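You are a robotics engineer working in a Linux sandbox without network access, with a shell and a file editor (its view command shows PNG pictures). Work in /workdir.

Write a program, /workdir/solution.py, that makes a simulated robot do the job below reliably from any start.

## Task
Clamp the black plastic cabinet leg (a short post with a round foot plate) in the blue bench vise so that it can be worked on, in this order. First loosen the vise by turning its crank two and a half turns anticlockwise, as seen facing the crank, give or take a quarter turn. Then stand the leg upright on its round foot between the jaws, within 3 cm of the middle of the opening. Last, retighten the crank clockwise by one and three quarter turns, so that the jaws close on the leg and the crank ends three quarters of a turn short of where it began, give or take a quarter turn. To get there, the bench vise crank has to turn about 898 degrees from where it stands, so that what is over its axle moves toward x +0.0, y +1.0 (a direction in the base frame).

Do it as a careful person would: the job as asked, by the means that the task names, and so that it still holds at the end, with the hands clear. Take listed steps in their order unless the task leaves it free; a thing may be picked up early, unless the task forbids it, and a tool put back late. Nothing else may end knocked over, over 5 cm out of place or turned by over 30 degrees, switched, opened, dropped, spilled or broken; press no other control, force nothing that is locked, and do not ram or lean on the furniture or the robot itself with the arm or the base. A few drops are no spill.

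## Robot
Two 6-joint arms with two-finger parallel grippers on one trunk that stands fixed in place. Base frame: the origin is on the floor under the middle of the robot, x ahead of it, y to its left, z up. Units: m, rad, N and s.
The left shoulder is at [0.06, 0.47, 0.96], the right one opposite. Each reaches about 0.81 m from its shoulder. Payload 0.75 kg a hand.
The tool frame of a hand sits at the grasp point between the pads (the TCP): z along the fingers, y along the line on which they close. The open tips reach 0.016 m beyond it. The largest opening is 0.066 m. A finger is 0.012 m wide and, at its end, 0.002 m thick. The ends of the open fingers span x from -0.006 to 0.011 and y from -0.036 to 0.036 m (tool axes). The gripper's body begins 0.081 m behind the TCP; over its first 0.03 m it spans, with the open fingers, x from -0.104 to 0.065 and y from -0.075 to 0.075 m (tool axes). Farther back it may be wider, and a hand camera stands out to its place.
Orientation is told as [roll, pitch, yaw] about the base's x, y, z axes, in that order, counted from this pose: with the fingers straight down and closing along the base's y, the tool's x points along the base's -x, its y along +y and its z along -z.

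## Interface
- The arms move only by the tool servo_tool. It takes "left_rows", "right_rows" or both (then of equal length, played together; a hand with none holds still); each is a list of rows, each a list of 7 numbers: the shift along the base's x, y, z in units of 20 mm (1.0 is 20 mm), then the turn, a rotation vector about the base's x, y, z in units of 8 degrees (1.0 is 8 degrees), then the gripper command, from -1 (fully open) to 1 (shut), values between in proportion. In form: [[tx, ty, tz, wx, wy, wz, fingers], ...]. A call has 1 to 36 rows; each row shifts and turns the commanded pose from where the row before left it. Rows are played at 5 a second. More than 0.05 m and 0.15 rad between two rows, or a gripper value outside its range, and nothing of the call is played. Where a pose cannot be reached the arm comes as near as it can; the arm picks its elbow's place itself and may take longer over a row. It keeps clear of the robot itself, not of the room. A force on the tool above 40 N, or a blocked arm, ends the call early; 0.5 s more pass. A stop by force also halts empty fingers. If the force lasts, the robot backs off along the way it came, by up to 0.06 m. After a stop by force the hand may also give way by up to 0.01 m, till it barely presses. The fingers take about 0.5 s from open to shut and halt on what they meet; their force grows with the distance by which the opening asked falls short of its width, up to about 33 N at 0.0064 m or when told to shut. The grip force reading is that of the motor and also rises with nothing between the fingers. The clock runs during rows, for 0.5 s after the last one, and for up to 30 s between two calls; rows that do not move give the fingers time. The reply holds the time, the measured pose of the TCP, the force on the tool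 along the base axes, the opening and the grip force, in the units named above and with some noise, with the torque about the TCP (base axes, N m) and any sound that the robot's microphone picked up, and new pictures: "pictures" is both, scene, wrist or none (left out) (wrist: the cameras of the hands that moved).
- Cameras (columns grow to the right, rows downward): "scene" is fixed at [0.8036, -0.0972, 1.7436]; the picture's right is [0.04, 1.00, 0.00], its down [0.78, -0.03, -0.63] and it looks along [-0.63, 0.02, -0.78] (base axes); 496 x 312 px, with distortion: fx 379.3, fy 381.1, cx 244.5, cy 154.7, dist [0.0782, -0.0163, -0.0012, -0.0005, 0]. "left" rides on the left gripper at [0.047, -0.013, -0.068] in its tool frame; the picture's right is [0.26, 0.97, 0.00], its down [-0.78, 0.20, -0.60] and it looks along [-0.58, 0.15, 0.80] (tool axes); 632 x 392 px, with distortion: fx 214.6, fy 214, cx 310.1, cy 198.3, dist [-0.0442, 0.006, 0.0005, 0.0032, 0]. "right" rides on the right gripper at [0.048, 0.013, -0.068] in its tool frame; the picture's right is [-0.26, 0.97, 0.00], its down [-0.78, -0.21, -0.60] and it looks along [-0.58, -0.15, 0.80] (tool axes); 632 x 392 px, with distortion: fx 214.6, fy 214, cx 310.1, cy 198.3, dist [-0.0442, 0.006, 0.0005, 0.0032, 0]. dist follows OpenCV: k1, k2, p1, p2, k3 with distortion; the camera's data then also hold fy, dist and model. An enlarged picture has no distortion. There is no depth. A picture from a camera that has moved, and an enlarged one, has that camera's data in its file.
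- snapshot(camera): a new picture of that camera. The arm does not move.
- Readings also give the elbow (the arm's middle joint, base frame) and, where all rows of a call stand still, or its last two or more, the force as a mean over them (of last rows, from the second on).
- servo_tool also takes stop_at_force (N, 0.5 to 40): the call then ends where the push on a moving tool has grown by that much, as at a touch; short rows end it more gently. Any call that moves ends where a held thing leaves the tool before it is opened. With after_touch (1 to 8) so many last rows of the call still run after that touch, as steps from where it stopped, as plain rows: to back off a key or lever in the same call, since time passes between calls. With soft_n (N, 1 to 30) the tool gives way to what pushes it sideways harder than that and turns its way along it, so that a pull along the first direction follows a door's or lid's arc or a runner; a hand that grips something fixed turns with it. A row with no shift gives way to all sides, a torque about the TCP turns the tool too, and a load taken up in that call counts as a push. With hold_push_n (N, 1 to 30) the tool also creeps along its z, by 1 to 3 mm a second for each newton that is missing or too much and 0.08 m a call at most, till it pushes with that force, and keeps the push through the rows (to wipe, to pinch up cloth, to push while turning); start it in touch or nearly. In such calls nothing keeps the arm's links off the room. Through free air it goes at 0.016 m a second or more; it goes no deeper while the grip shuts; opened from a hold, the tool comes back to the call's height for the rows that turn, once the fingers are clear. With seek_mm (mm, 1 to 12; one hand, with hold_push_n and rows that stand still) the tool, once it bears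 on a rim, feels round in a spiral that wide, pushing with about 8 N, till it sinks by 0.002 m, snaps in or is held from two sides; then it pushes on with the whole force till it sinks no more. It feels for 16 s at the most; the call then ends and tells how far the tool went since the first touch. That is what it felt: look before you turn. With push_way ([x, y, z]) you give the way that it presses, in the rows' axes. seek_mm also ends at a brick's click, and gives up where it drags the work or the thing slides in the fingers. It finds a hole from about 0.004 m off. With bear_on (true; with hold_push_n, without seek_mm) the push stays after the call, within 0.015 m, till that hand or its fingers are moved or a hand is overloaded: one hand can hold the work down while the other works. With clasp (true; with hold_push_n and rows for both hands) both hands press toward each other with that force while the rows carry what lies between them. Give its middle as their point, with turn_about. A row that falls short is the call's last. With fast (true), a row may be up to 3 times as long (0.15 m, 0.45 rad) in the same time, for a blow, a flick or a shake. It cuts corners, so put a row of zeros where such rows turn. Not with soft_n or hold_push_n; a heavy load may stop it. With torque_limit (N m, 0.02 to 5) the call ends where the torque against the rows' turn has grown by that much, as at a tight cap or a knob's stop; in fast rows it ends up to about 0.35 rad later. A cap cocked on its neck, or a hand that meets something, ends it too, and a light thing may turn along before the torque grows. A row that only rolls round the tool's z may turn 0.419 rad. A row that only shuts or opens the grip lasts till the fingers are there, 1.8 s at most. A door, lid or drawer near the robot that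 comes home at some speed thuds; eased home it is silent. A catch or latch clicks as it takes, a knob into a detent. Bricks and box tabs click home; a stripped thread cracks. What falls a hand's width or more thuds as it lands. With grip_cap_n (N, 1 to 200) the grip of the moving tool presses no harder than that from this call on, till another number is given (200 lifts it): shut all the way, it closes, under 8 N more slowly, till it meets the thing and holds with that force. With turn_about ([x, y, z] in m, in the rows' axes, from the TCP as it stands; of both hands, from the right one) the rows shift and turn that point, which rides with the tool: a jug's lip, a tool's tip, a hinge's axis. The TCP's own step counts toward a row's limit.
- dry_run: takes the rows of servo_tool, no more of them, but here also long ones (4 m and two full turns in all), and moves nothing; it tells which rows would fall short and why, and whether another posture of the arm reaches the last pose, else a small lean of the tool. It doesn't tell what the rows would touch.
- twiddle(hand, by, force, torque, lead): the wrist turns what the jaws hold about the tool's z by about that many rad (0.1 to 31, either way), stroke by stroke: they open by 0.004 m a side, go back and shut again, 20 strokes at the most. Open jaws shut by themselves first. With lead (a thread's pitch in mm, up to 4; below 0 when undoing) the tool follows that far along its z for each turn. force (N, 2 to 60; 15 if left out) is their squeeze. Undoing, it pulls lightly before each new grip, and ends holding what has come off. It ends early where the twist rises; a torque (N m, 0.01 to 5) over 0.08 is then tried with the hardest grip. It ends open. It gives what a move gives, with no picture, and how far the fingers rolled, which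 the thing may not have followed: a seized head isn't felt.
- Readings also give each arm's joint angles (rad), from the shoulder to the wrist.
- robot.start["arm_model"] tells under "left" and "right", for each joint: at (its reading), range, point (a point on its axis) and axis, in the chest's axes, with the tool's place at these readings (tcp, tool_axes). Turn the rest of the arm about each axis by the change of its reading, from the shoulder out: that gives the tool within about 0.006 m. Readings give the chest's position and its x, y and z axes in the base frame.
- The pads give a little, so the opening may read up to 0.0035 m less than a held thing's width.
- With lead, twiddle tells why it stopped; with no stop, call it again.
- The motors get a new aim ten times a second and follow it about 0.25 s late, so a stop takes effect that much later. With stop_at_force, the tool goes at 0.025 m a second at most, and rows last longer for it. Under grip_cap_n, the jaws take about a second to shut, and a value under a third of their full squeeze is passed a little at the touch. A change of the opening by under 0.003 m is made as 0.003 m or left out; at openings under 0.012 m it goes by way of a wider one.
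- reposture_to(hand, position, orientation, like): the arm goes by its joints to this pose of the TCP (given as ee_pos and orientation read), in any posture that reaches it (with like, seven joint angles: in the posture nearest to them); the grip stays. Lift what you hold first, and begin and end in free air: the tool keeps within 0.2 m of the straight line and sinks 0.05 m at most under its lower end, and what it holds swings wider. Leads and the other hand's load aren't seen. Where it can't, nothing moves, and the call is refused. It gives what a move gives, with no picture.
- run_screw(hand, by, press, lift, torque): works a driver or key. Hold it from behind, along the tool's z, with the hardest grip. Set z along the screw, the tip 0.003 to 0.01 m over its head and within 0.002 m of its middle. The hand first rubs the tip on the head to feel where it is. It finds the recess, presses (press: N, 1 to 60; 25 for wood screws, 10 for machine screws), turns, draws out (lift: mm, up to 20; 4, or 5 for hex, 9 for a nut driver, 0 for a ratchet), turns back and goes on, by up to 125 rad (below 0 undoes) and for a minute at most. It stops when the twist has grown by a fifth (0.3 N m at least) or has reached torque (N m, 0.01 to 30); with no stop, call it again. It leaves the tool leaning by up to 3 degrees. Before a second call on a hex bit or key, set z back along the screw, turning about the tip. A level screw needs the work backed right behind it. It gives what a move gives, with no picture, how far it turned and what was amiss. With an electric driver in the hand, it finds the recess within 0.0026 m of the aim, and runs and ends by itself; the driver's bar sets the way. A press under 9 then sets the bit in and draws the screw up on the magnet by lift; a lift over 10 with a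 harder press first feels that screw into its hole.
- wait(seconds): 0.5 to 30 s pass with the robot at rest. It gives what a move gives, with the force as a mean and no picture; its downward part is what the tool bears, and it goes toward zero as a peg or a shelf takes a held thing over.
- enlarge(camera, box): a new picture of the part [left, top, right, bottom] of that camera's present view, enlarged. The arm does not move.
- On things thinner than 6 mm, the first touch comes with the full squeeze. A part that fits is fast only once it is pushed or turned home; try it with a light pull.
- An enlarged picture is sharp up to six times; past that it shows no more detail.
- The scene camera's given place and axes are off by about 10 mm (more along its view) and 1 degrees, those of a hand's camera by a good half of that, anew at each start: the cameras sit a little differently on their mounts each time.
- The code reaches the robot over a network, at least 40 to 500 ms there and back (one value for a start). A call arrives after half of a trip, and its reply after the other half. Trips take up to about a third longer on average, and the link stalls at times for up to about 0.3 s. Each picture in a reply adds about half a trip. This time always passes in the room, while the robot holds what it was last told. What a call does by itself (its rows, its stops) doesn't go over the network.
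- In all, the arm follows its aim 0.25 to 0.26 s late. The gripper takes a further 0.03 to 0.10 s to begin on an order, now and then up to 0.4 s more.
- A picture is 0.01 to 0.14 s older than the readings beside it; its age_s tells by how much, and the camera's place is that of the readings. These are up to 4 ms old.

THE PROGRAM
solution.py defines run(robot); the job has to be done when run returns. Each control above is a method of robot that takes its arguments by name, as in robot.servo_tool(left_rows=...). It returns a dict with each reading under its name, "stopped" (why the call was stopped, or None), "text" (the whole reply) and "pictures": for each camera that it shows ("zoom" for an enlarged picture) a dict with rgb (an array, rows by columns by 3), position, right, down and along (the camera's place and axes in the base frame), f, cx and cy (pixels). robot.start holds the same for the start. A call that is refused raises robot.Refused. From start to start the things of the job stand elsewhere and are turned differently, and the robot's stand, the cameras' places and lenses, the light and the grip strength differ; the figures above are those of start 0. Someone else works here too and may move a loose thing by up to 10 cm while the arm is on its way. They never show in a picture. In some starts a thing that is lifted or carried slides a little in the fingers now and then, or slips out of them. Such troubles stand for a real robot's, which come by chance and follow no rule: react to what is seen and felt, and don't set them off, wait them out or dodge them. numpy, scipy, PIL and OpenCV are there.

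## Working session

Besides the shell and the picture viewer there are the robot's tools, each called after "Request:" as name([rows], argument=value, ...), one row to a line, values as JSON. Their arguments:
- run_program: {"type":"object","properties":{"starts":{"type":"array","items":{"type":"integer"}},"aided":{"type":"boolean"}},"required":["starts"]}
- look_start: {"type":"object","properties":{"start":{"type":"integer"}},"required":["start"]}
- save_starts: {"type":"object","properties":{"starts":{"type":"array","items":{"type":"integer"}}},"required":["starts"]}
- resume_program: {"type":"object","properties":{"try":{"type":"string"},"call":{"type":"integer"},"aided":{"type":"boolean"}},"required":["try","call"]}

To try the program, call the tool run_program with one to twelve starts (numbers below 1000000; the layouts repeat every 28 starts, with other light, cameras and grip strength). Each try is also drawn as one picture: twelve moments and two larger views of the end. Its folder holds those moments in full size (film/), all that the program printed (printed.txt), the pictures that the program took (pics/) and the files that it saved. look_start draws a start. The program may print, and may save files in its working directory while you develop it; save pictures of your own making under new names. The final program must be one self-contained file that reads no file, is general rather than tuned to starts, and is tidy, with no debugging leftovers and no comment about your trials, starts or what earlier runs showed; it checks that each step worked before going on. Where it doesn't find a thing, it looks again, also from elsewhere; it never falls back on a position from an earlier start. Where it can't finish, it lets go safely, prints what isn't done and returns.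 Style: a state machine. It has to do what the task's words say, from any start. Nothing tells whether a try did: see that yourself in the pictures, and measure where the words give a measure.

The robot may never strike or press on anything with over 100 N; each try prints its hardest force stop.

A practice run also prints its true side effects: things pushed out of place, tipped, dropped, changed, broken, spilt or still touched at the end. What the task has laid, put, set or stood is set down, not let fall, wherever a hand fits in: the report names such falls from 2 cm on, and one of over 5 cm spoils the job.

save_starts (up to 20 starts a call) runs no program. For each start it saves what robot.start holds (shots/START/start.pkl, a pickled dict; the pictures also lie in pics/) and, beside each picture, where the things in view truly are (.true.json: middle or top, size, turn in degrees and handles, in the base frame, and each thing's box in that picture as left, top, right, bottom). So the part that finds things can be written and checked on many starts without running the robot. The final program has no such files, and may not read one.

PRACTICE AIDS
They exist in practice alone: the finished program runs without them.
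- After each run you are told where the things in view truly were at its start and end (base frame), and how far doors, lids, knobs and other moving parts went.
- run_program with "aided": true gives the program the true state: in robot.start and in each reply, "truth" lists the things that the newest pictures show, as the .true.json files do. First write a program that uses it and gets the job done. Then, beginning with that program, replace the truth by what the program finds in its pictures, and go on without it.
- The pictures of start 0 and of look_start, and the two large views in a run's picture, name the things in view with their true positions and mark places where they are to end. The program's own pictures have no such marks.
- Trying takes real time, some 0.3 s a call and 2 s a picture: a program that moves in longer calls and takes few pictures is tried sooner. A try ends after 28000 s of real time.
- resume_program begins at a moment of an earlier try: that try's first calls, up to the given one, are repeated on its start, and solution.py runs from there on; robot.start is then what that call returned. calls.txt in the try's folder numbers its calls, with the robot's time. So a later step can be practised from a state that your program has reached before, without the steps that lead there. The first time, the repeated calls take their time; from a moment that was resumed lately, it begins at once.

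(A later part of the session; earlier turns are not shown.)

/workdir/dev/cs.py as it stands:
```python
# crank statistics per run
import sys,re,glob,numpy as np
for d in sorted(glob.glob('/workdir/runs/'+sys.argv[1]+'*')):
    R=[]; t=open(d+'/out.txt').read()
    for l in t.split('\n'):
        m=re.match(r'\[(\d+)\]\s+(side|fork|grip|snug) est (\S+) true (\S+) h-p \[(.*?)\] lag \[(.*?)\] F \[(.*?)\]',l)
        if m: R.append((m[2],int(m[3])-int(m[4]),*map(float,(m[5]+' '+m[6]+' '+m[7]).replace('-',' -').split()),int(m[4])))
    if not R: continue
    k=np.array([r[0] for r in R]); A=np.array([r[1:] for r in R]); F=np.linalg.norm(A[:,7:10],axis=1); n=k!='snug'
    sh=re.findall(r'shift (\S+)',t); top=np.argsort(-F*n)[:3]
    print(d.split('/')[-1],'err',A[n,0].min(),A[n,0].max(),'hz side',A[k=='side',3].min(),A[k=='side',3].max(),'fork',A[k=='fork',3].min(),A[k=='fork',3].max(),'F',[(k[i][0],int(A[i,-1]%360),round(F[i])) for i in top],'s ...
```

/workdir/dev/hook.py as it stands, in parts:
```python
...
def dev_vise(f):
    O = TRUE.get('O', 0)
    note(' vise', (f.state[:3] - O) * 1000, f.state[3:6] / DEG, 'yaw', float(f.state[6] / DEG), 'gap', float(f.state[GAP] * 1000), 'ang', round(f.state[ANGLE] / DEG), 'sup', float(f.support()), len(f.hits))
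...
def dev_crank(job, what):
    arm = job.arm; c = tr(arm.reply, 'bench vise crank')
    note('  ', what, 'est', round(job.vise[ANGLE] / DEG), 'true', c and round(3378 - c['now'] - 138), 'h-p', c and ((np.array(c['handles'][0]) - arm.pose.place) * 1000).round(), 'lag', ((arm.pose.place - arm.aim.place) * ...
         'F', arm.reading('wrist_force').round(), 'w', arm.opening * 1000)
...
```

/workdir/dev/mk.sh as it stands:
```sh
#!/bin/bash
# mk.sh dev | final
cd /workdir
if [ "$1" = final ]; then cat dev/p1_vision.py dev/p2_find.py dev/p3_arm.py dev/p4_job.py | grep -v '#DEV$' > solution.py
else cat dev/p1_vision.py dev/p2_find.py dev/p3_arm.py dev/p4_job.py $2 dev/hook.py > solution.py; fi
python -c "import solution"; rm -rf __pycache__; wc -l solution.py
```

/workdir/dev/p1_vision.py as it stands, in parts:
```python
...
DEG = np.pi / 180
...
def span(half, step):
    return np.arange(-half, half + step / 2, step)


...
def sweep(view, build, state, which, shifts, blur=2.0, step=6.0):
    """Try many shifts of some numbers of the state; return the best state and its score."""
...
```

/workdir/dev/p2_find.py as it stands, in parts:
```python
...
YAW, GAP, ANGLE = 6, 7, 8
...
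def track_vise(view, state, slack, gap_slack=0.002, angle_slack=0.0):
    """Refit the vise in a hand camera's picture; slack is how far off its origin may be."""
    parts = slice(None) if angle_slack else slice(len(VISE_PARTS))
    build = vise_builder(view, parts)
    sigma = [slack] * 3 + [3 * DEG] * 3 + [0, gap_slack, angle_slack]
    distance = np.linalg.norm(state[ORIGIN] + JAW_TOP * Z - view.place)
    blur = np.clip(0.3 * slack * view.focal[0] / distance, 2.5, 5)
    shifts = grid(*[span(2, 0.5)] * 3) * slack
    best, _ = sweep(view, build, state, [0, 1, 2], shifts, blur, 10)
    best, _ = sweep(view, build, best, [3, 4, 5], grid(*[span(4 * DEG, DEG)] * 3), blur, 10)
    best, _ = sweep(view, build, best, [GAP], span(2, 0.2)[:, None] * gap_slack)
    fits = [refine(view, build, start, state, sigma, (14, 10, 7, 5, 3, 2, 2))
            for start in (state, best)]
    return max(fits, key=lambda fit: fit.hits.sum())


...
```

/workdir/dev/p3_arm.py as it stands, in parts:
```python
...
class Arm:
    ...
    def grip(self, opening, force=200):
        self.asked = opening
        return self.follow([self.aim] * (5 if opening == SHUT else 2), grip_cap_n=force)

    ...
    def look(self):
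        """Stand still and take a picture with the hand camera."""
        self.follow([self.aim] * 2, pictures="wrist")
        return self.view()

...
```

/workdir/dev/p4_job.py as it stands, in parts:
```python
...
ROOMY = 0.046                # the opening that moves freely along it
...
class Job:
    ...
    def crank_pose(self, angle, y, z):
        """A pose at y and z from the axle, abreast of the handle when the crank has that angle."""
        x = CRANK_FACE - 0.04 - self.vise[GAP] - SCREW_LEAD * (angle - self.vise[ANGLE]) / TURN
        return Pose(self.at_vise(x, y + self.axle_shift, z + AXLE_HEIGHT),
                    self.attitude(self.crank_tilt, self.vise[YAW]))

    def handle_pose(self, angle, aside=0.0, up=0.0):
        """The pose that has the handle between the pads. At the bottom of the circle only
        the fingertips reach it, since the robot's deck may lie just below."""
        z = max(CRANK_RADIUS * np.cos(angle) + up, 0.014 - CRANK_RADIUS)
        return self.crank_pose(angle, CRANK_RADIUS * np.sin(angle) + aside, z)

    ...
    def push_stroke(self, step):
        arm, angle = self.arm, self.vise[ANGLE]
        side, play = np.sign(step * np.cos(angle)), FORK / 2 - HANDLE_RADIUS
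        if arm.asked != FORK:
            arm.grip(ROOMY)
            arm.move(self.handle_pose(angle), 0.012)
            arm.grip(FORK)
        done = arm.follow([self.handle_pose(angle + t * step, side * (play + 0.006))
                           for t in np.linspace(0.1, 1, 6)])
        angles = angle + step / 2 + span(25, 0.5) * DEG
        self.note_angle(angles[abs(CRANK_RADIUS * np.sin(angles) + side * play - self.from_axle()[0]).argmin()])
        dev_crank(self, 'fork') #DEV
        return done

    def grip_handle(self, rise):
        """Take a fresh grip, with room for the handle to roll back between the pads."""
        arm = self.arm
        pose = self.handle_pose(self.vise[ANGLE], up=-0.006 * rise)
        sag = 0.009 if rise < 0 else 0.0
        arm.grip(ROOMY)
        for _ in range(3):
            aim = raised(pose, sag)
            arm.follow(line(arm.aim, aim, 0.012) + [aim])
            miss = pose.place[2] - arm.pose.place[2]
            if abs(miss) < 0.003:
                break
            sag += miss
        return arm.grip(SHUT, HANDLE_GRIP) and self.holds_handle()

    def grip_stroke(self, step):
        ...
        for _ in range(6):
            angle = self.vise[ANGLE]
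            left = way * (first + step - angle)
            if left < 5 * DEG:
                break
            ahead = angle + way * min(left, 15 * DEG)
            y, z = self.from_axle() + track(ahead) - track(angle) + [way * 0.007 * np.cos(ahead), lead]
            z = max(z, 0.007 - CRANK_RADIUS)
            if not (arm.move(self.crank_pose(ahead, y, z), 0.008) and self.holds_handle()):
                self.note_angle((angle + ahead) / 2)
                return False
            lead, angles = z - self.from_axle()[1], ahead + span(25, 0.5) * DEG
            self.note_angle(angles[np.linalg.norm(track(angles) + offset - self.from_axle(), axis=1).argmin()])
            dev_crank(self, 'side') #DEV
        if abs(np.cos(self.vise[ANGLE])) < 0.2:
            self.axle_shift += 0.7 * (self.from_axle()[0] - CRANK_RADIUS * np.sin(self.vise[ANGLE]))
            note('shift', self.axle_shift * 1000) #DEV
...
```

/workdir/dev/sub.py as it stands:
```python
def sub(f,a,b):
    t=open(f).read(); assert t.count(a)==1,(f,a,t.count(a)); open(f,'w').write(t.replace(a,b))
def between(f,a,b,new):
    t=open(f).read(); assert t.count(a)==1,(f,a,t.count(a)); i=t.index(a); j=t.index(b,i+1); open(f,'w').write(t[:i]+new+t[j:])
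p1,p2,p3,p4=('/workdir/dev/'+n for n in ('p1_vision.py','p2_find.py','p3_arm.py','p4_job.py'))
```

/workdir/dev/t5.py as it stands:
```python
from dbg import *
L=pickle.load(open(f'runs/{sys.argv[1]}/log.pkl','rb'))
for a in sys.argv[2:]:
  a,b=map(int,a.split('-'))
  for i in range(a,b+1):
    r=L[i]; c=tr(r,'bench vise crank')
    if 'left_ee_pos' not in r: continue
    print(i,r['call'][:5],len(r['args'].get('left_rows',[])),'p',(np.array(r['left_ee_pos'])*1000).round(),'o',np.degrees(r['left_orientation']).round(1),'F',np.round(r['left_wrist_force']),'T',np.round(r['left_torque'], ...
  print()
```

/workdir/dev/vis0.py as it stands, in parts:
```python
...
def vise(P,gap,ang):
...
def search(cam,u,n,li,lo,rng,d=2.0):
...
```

```bash
cd /workdir; python dev/t5.py 021_start66 242-250 x 2>/dev/null | cut -c1-140;  python dev/t5.py 021_start57 241-250 x 2>/dev/null| cut -c1-140; grep -E '^\[(23[0-9]|24[0-9])\]' runs/021_start57/out.txt | sed -E 's/ +/ /g' | cut -c1-110
```

```text
242 servo 5 p [303. 183. 892.] o [ -0.4 -34.6   2.1] F [  4. -13.  -5.] T [0.2 0.1 0.2] w 23.4 (596, array([304., 184., 885.])) 
243 servo 6 p [304. 198. 871.] o [ -2.4 -35.6   3.3] F [-5. -6.  6.] T [ 0.3 -0.1  0.1] w 22.5 (580, array([304., 199., 868.])) 
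244 servo 3 p [304. 217. 857.] o [ -1.  -35.    2.1] F [  7. -17.  -4.] T [0.4 0.  0.2] w 21.3 (564, array([305., 218., 857.])) 
245 servo 2 p [306. 224. 855.] o [ -0.6 -34.9   3.3] F [  5. -11.  -6.] T [-0.1  0.1 -0. ] w 46.2 (564, array([305., 218., 857.])) 
246 servo 1 p [304. 225. 856.] o [  0.6 -34.5   2.6] F [  1.   1. -12.] T [-0.2  0.  -0.2] w 46.2 (564, array([305., 218., 857.])) 
247 servo 2 p [303. 222. 857.] o [  0.5 -34.3   2.6] F [  3.  -1. -14.] T [-0.   0.  -0.2] w 32.1 (564, array([305., 218., 857.])) 
248 servo 6 p [302. 244. 852.] o [  0.9 -33.8   2.1] F [-5. 10.  3.] T [-0.3  0.2 -0.1] w 31.2 (546, array([305., 242., 850.])) 
249 servo 2 p [303. 242. 852.] o [  0.9 -33.8   2.3] F [-4.  8.  5.] T [-0.2  0.1  0. ] w 46.2 (546, array([305., 242., 850.])) 
250 servo 16 p [ 305.  238. 1069.] o [  3.  -33.1   1.1] F [ 2. -2. -8.] T [-0.2 -0.2 -0.1] w 46.2 (546, array([305., 242., 850.])) 

241 servo 5 p [203. 310. 870.] o [  0.5 -34.8  -2.6] F [-0.  5.  1.] T [-0.3  0.1 -0.3] w 21.1 (493, array([206., 308., 875.])) 
242 servo 6 p [202. 327. 901.] o [  2.3 -34.4  -3.9] F [  4.  -7. -17.] T [-0.1  0.1 -0.3] w 20.5 (468, array([206., 326., 906.])) 
243 servo 4 p [202. 330. 928.] o [  1.6 -34.5  -4.4] F [  4. -17. -18.] T [-0.   0.  -0.3] w 20.5 (446, array([207., 330., 936.])) 
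244 servo 2 p [203. 330. 934.] o [  2.  -34.4  -4.5] F [  8. -15. -19.] T [-0.2  0.  -0.4] w 20.5 (442, array([207., 329., 941.])) 
245 servo 2 p [203. 329. 935.] o [  2.  -34.6  -4.4] F [2. 3. 1.] T [-0.1  0.1 -0. ] w 46.5 (442, array([207., 329., 941.])) 
246 servo 3 p [204. 329. 924.] o [ -0.1 -34.8  -1.8] F [-2. -1.  8.] T [0.3 0.  0.2] w 46.5 (442, array([207., 329., 941.])) 
247 servo 2 p [205. 330. 920.] o [  0.  -34.8  -1.8] F [-2.  1.  7.] T [0.2 0.  0.2] w 46.5 (442, array([207., 329., 941.])) 
248 servo 5 p [205. 329. 919.] o [  0.2 -34.7  -2.3] F [-6.  1.  5.] T [ 0.2 -0.2  0. ] w 17.4 (442, array([207., 329., 941.])) 
249 servo 6 p [202. 321. 951.] o [  1.6 -33.9  -5.1] F [-5. -1.  8.] T [0.4 0.  0.2] w 17.7 (421, array([207., 320., 969.])) 
250 servo 2 p [202. 321. 951.] o [  1.5 -34.   -4.8] F [2. 3. 2.] T [0.  0.1 0. ] w 45.6 (421, array([207., 320., 968.])) 

[231] grip est 597 true 596 h-p [ 8. -1. -10.] lag [-3. 2. -5.] F [ -1. -12. -2.] w 23.20
[232] side est 578 true 578 h-p [ 7. -2. -7.] lag [-3. -1. 6.] F [-8. -0. 14.] w 23.60
[233] side est 560 true 560 h-p [ 7. -2. -3.] lag [-3. -2. 3.] F [ -6. -11. 8.] w 22.30
[237] fork est 525 true 526 h-p [ 5. -6. -10.] lag [-2. -1. 0.] F [ -1. -16. -7.] w 31.90
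[238] fork est 493 true 495 h-p [ 4. -6. -2.] lag [-3. -6. 1.] F [ 2. -17. -7.] w 32.20
[241] grip est 493 true 493 h-p [ 3. -2. 5.] lag [-1. 1. 2.] F [-0. 5. 1.] w 21.10
[242] side est 471 true 468 h-p [ 4. -1. 5.] lag [-2. 2. -4.] F [ 4. -7. -17.] w 20.50
[243] side est 455 true 446 h-p [ 5. -0. 8.] lag [-3. -3. -1.] F [ 4. -17. -18.] w 20.50
[244] side est 452 true 442 h-p [ 4. -1. 7.] lag [-2. -1. -4.] F [ 8. -15. -19.] w 20.50
[244] shift 0.99
[248] grip est 452 true 442 h-p [ 2. -0. 22.] lag [-0. -0. 3.] F [-6. 1. 5.] w 17.40
[249] !! ['stopped in row 6 (left hand): the force on the tool passed its limit at 40 N (the readings are from
```

```bash
cd /workdir/dev; cp p4_job.py p4_v21.txt; python - <<'E'
from sub import *
sub(p2,'''    best, _ = sweep(view, build, best, [GAP], span(2, 0.2)[:, None] * gap_slack)
''','''    best, _ = sweep(view, build, best, [GAP], span(2, 0.2)[:, None] * gap_slack)
    if angle_slack:
        best, _ = sweep(view, build, best, [ANGLE], span(3, 0.2)[:, None] * angle_slack, 2.5)
''')
sub(p4,'''        pose = self.handle_pose(self.vise[ANGLE], up=-0.006 * rise)
        sag = 0.009 if rise < 0 else 0.0
        arm.grip(ROOMY)
''','''        arm.grip(ROOMY)
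        f = track_vise(arm.look(), self.vise, 0.004, 0.001, 5 * DEG); dev_vise(f); dev_crank(self, 'look') #DEV
        pose = self.handle_pose(self.vise[ANGLE], up=-0.006 * rise)
        sag = 0.009 if rise < 0 else 0.0
''')
sub(p4,'np.linspace(0.1, 1, 6)','np.linspace(0.1, 1, 10)')
sub(p4,'self.crank_pose(ahead, y, z), 0.008)','self.crank_pose(ahead, y, z), 0.006)')
E
cd ..; dev/mk.sh dev
```

```text
1187 solution.py
```

Request:
run_program(starts=[61,62,66], aided=true)

```text
start 61: the program ran to its end; ended at 552 s after 347 calls; force stops 0; side effects: none; picture: runs/022_start61/film.png
truly, at the start (base frame, m): bench vise crank middle [0.363, 0.172, 0.899], turned to 3378.0 degrees (shut 0.0, open 4200.0); cabinet leg middle [0.55, -0.036, 0.927], turned -174.0 degrees; bench vise throat top [0.53, 0.2, 0.94], turned -90.0 degrees; staple gun lever middle [0.542, -0.375, 1.006], turned to -0.0 degrees (shut 0.0, open 19.0); bench vise jaw middle [0.506, 0.2, 0.953], slid to 0.0563 (shut 0.0, open 0.07); staple gun middle [0.54, -0.39, 0.932], turned -98.0 degrees
truly, at the end (base frame, m): bench vise crank middle [0.359, 0.241, 0.922], turned to 3139.0 degrees (shut 0.0, open 4200.0); cabinet leg middle [0.556, 0.205, 0.988], turned 157.0 degrees; bench vise jaw middle [0.502, 0.2, 0.953], slid to 0.0523 (shut 0.0, open 0.07); staple gun lever middle [0.542, -0.375, 1.006], turned to -0.0 degrees (shut 0.0, open 19.0); staple gun middle [0.54, -0.39, 0.932], turned -98.0 degrees; laser measure switch middle [0.713, -0.093, 0.912], slid to 0.0 (shut 0.0, open 0.014); pine door blank middle [0.92, 0.23, 0.907], turned -92.0 degrees; white door blank middle [0.92, 0.23, 0.889], turned -86.0 degrees; laser measure measure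 key middle [0.738, -0.117, 0.911], slid to -0.0 (shut 0.0, open 0.003); laser measure middle [0.75, -0.105, 0.894], turned -90.0 degrees
truly, parts that move: bench vise crank turns from 0 (shut) to 4200 (open) degrees: 3378 at the start, 2477.2 to 3378 on the way, 3139 at the end; staple gun lever turns from 0 (shut) to 19 (open) degrees: -0 at the start, -0 to -0 on the way, -0 at the end; bench vise jaw slides from 0 (shut) to 70 (open) mm: 56.3 at the start, 41.3 to 56.3 on the way, 52.3 at the end; hinge borer feed lever turns from 0 (shut) to 60 (open) degrees: -0 at the start, -0 to -0 on the way, -0 at the end; laser measure switch slides from 0 (shut) to 14 (open) mm: 0 at the start, 0 to 0 on the way, 0 at the end; laser measure measure key slides from 0 (shut) to 3 (open) mm: -0 at the start, -0 to -0 on the way, -0 at the end; line laser switch slides from 0 (shut) to 14 (open) mm: -0 at the start, -0 to -0 on the way, -0 at the end; stud finder switch slides from 0 (shut) to 14 (open) mm: 0 at the start, 0 to 0 on the way, 0 at the end
Done: the leg is clamped upright in the vise.

start 62: the program ran to its end; ended at 577 s after 344 calls; force stops 1, the hardest at 40 N; side effects: none; picture: runs/022_start62/film.png
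truly, at the start (base frame, m): bench vise crank middle [0.213, 0.222, 0.899], turned to 3378.0 degrees (shut 0.0, open 4200.0); cabinet leg middle [0.372, 0.054, 0.927], turned -15.0 degrees; bench vise throat top [0.38, 0.25, 0.94], turned -90.0 degrees; staple gun lever middle [0.392, -0.325, 1.006], turned to -0.0 degrees (shut 0.0, open 19.0); bench vise jaw middle [0.356, 0.25, 0.953], slid to 0.0563 (shut 0.0, open 0.07); staple gun middle [0.39, -0.34, 0.932], turned -98.0 degrees; brad nailer trigger middle [0.52, -0.678, 0.91], slid to -0.0 (shut 0.0, open 0.008); brad nailer middle [0.549, -0.692, 0.91], turned -90.0 degrees; stud finder switch middle [0.613, -0.365, 0.916], slid to 0.0 (shut 0.0, open 0.014); brad box middle [0.64, -0.54, 0.894], turned -100.0 degrees; stud finder middle [0.64, -0.37, 0.896], turned -100.0 degrees
truly, at the end (base frame, m): bench vise crank middle [0.209, 0.29, 0.919], turned to 3134.2 degrees (shut 0.0, open 4200.0); cabinet leg middle [0.406, 0.253, 0.988], turned -67.0 degrees; bench vise throat top [0.38, 0.25, 0.94], turned -90.0 degrees; bench vise jaw middle [0.352, 0.25, 0.953], slid to 0.0522 (shut 0.0, open 0.07); staple gun lever middle [0.392, -0.325, 1.006], turned to -0.0 degrees (shut 0.0, open 19.0); staple gun middle [0.39, -0.34, 0.932], turned -98.0 degrees; brad nailer trigger middle [0.52, -0.678, 0.91], slid to -0.0 (shut 0.0, open 0.008); brad nailer middle [0.549, -0.692, 0.91], turned -90.0 degrees; stud finder switch middle [0.613, -0.365, 0.916], slid to 0.0 (shut 0.0, open 0.014); laser measure switch middle [0.563, -0.051, 0.912], slid to 0.0 (shut 0.0, open 0.014); pine door blank middle [0.77, 0.28, 0.907], turned -92.0 degrees; white door blank middle [0.77, 0.28, 0.889], turned -86.0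 degrees; brad box middle [0.64, -0.54, 0.894], turned -100.0 degrees; stud finder middle [0.64, -0.37, 0.896], turned -100.0 degrees; laser measure measure key middle [0.588, -0.075, 0.911], slid to -0.0 (shut 0.0, open 0.003)
truly, parts that move: bench vise crank turns from 0 (shut) to 4200 (open) degrees: 3378 at the start, 2475.2 to 3378.7 on the way, 3134.2 at the end; staple gun lever turns from 0 (shut) to 19 (open) degrees: -0 at the start, -0 to -0 on the way, -0 at the end; bench vise jaw slides from 0 (shut) to 70 (open) mm: 56.3 at the start, 41.3 to 56.3 on the way, 52.2 at the end; brad nailer trigger slides from 0 (shut) to 8 (open) mm: -0 at the start, -0 to -0 on the way, -0 at the end; stud finder switch slides from 0 (shut) to 14 (open) mm: 0 at the start, 0 to 0 on the way, 0 at the end; laser measure switch slides from 0 (shut) to 14 (open) mm: 0 at the start, 0 to 0 on the way, 0 at the end; laser measure measure key slides from 0 (shut) to 3 (open) mm: -0 at the start, -0 to -0 on the way, -0 at the end; line laser switch slides from 0 (shut) to 14 (open) mm: -0 at the start, -0 to -0 on the way, -0 at the end
Done: the leg is clamped upright in the vise.

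start 66: the program ran to its end; ended at 574 s after 333 calls; force stops 1, the hardest at 40 N; side effects: none; picture: runs/022_start66/film.png
truly, at the start (base frame, m): bench vise crank middle [0.363, 0.222, 0.899], turned to 3378.0 degrees (shut 0.0, open 4200.0); cabinet leg middle [0.534, 0.067, 0.927], turned -15.0 degrees; bench vise throat top [0.53, 0.25, 0.94], turned -90.0 degrees; bench vise jaw middle [0.506, 0.25, 0.953], slid to 0.0563 (shut 0.0, open 0.07); staple gun lever middle [0.542, -0.325, 1.006], turned to -0.0 degrees (shut 0.0, open 19.0); staple gun middle [0.54, -0.34, 0.932], turned -98.0 degrees
truly, at the end (base frame, m): bench vise crank middle [0.359, 0.291, 0.923], turned to 3140.0 degrees (shut 0.0, open 4200.0); cabinet leg middle [0.556, 0.252, 0.988], turned -23.0 degrees; bench vise throat top [0.53, 0.25, 0.94], turned -90.0 degrees; bench vise jaw middle [0.502, 0.25, 0.953], slid to 0.0523 (shut 0.0, open 0.07); staple gun lever middle [0.542, -0.325, 1.006], turned to -0.0 degrees (shut 0.0, open 19.0); staple gun middle [0.54, -0.34, 0.932], turned -98.0 degrees; pine door blank middle [0.92, 0.28, 0.907], turned -92.0 degrees; white door blank middle [0.92, 0.28, 0.889], turned -86.0 degrees; laser measure switch middle [0.713, -0.05, 0.912], slid to 0.0 (shut 0.0, open 0.014)
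truly, parts that move: bench vise crank turns from 0 (shut) to 4200 (open) degrees: 3378 at the start, 2478.7 to 3379.4 on the way, 3140 at the end; bench vise jaw slides from 0 (shut) to 70 (open) mm: 56.3 at the start, 41.3 to 56.3 on the way, 52.3 at the end; staple gun lever turns from 0 (shut) to 19 (open) degrees: -0 at the start, -0 to -0 on the way, -0 at the end; hinge borer quill slides from 0 (shut) to 60 (open) mm: -0 at the start, -0 to -0 on the way, -0 at the end; laser measure switch slides from 0 (shut) to 14 (open) mm: 0 at the start, 0 to 0 on the way, 0 at the end; laser measure measure key slides from 0 (shut) to 3 (open) mm: -0 at the start, -0 to -0 on the way, -0 at the end; line laser switch slides from 0 (shut) to 14 (open) mm: -0 at the start, -0 to -0 on the way, -0 at the end; hinge borer feed lever turns from 0 (shut) to 60 (open) degrees: -0 at the start, -0 to -0 on the way, -0 at the end
Done: the leg is clamped upright in the vise.
```

```bash
cd /workdir; cat > dev/lk.py <<'E'
import sys,re,glob,numpy as np
for d in sorted(glob.glob('/workdir/runs/'+sys.argv[1]+'*')):
    t=open(d+'/out.txt').read().split('\n'); out=[]
    for a,b in zip(t,t[1:]):
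        m=re.search(r'look est (\S+) true (\S+)',b); q=re.search(r'vise \[(.*?)\].*ang (\S+) sup (\S+) (\d+)',a)
        if m and q: out.append(f"{int(m[2])%360}:{int(m[1])-int(m[2]):+d}/{int(q[2])-int(m[2]):+d} s{q[3][1:]} n{q[4]} {np.array(q[1].replace('-',' -').split(),float).round().astype(int)}".replace('  ',' '))
    print(d.split('/')[-1],'; '.join(out))
E
python dev/lk.py 022; python dev/cs.py 022
```

```text
022_start61 222:-1/+0 s.75 n206 [ 6 10 -2]; 222:-1/+0 s.74 n214 [ 6 11 -2]; 275:-5/+0 s.82 n156 [ 4 9 -4]; 56:-4/+0 s.76 n229 [-2 6 -6]; 98:-8/-1 s.79 n167 [-2 8 -5]; 122:+0/+0 s.73 n174 [ 0 9 -3]; 122:+0/+0 s.73 n173 [ 1 9 -4]; 227:-1/+0 s.64 n169 [ 3 10 -1]; 273:-3/-1 s.81 n151 [ 4 9 -4]; 52:-1/+0 s.77 n177 [-2 6 -6]; 88:-3/+0 s.77 n151 [-2 7 -5]; 131:-5/-1 s.65 n181 [ 1 8 -4]; 226:+0/+0 s.69 n170 [ 4 9 -1]; 271:-2/+0 s.76 n156 [ 4 9 -4]; 43:+0/+0 s.69 n198 [-2 6 -6]; 310:+1/+0 s.75 n167 [ 3 7 -6]; 263:+6/+2 s.69 n141 [ 5 9 -6]; 230:+5/+0 s.76 n193 [ 6 10 -2]; 135:-3/-1 s.66 n166 [ 0 8 -3]; 85:+7/+1 s.71 n139 [-2 6 -4]; 312:-1/+0 s.75 n176 [ 3 7 -5]; 268:+3/+2 s.75 n138 [ 5 9 -6]; 234:+3/+0 s.73 n190 [ 5 10 -2]; 138:-4/-2 s.58 n173 [ 0 7 -4]
022_start62 222:+0/+0 s.66 n235 [-8 -3 1]; 222:+0/+0 s.67 n227 [-8 -3 1]; 269:+0/+0 s.74 n174 [-8 -3 2]; 54:+1/+0 s.80 n203 [-1 -2 4]; 85:+1/+0 s.91 n151 [-2 -2 3]; 126:+0/+0 s.83 n143 [-4 -3 2]; 228:+0/-1 s.67 n207 [-8 -3 1]; 272:-1/+0 s.78 n169 [-8 -3 2]; 55:+1/+0 s.77 n208 [-1 -2 4]; 85:+1/+0 s.85 n151 [-2 -2 4]; 126:+1/+0 s.82 n150 [-4 -3 2]; 226:+0/+0 s.67 n209 [-8 -3 1]; 270:+0/+0 s.78 n190 [-8 -2 2]; 44:+0/+0 s.83 n214 [-2 -2 4]; 315:-3/+0 s.72 n222 [-7 -3 3]; 272:-2/-1 s.78 n143 [-8 -2 3]; 235:-1/+0 s.70 n203 [-9 -3 1]; 131:+1/+1 s.66 n175 [-4 -2 2]; 83:+9/+0 s.85 n163 [-2 -3 4]; 62:+0/+0 s.89 n192 [-2 -2 4];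 62:+0/+0 s.88 n193 [-2 -2 4]; 313:-2/+0 s.73 n234 [-8 -3 3]; 270:+0/-1 s.82 n143 [-8 -3 3]; 238:+0/+0 s.67 n203 [-9 -3 2]; 133:+0/+1 s.67 n178 [-4 -2 2]
022_start66 222:+0/+0 s.80 n254 [0 9 2]; 221:+1/+0 s.75 n251 [0 9 2]; 270:+0/+0 s.80 n193 [-1 10 2]; 51:+2/+0 s.74 n178 [ 4 11 2]; 89:+1/+1 s.80 n157 [ 5 11 2]; 124:-2/+0 s.79 n191 [ 5 10 2]; 224:+2/+0 s.71 n228 [0 9 2]; 268:+0/+0 s.81 n190 [-1 10 2]; 50:+3/+1 s.74 n180 [ 4 11 2]; 89:+1/+0 s.82 n149 [ 5 11 2]; 121:+0/+0 s.78 n188 [ 5 10 2]; 226:+2/+0 s.76 n217 [-1 9 2]; 273:-4/-1 s.83 n179 [-2 10 3]; 40:+0/+0 s.81 n214 [ 3 12 2]; 316:-4/+0 s.76 n218 [-1 11 2]; 273:-3/+0 s.80 n151 [-2 10 2]; 237:-2/+0 s.72 n217 [ 0 10 2]; 191:+0/+0 s.80 n329 [1 9 2]; 131:-3/+0 s.76 n180 [ 5 10 2]; 85:+6/+1 s.79 n169 [ 4 11 3]; 313:-2/+0 s.78 n213 [-1 10 2]; 272:-1/+0 s.81 n147 [-1 10 2]; 239:+0/+0 s.73 n221 [-1 9 2]; 137:-1/+0 s.74 n190 [ 5 10 2]
022_start61 err -8.0 9.0 hz side -8.0 21.0 fork -4.0 13.0 F [('s', 246, 28), ('s', 55, 28), ('s', 69, 28)] snug [122 116 110 105 101  96] [25.] shift ['0.56'] ['4.65'] !! 1 reads 5 views 5
022_start62 err -4.0 9.0 hz side -12.0 6.0 fork -17.0 2.0 F [('s', 243, 32), ('s', 83, 28), ('s', 237, 28)] snug [114 108 102  97  94] [32.] shift ['0.38'] ['-1.28'] !! 1 reads 5 views 5
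022_start66 err -5.0 8.0 hz side -10.0 10.0 fork -15.0 4.0 F [('s', 69, 26), ('s', 252, 25), ('s', 54, 25)] snug [123 117 111 106 102  97] [25.] shift ['0.45'] ['0.17'] !! 1 reads 5 views 5
```

```bash
cd /workdir; grep -B2 '!!' runs/022*/out.txt | sed -E 's/ +/ /g' | cut -c6-160;  python - <<'E'
import pickle,numpy as np
L=pickle.load(open('/workdir/runs/022_start66/log.pkl','rb'))
for i,r in enumerate(L):
    if r.get('stopped'):
        print(i,r['stopped']); print((np.array(r['args']['left_rows'])[:,:3]*20).round(1).tolist()); print([l for l in r['text'].split('\n') if not l.startswith(('right','chest'))])
E
```

```text
022_start61/out.txt-[51] look est 90 true 98 h-p [ -6. -17. -1.] lag [-3. 1. 5.] F [-3. 2. 2.] w 45.60
022_start61/out.txt-[53] grip est 90 true 98 h-p [ -4. -14. -19.] lag [-5. -2. -3.] F [ 0. -8. 0.] w 19.20
022_start61/out.txt:[54] !! ['stopped in row 7 (left hand): the held thing left the tool; the commanded pose is now the measured one']

022_start62/out.txt-[273] look est 452 true 443 h-p [4. 6. 1.] lag [0. 1. 2.] F [-2. -7. -3.] w 46.50
022_start62/out.txt-[276] grip est 452 true 443 h-p [ 4. 10. 16.] lag [ 1. -1. 4.] F [-2. -8. 2.] w 17.50
022_start62/out.txt:[277] !! ['stopped in row 8 (left hand): the force on the tool passed its limit at 40 N (the readings are from after the stop); the com

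022_start66/out.txt-[243] side est 580 true 581 h-p [-0. 1. -2.] lag [-6. -6. 6.] F [-3. -8. 5.] w 21.90
022_start66/out.txt-[244] side est 565 true 565 h-p [ 1. 1. -0.] lag [-6. -5. -1.] F [ 7. -16. -1.] w 21.30
022_start66/out.txt:[248] !! ['stopped in row 4 (left hand): the force on the tool passed its limit at 40 N (the readings are from after the stop); the com
248 stopped in row 4 (left hand): the force on the tool passed its limit at 40 N (the readings are from after the stop); the commanded pose is now the measured one
[[-0.5, 13.8, 0.0], [-0.1, 4.2, 0.0], [-0.1, 4.3, 0.0], [-0.1, 4.3, 0.0], [-0.1, 4.4, 0.0], [-0.1, 4.4, 0.0], [-0.1, 4.5, 0.0], [-0.1, 4.5, 0.0], [-0.1, 4.5, 0.0], [-0.1, 4.4, 0.0]]
['clock: 428.4', 'left_ee_pos: [0.3024, 0.2389, 0.8507]', 'left_orientation: [0.025, -0.588, 0.028]', 'left_wrist_force: [-3.6, 10.4, 2.1]', 'left_torque: [-0.2, 0.07, -0.28]', 'left_gripper_width: 0.0315', 'left_finger_force: 0.0', 'left_joint angles: [1.066, 0.096, 0.0, 2.381, -0.988, 0.648, 1.908]', 'left_elbow: [0.1021, 0.3931, 1.2529]', "left joints allow a turn about the tool's z of: [4.887, -1.047]", 'stops so far: 1, the hardest at 40 N', 'stopped in row 4 (left hand): the force on the tool passed its limit at 40 N (the readings are from after the stop); the commanded pose is now the measured one']
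```

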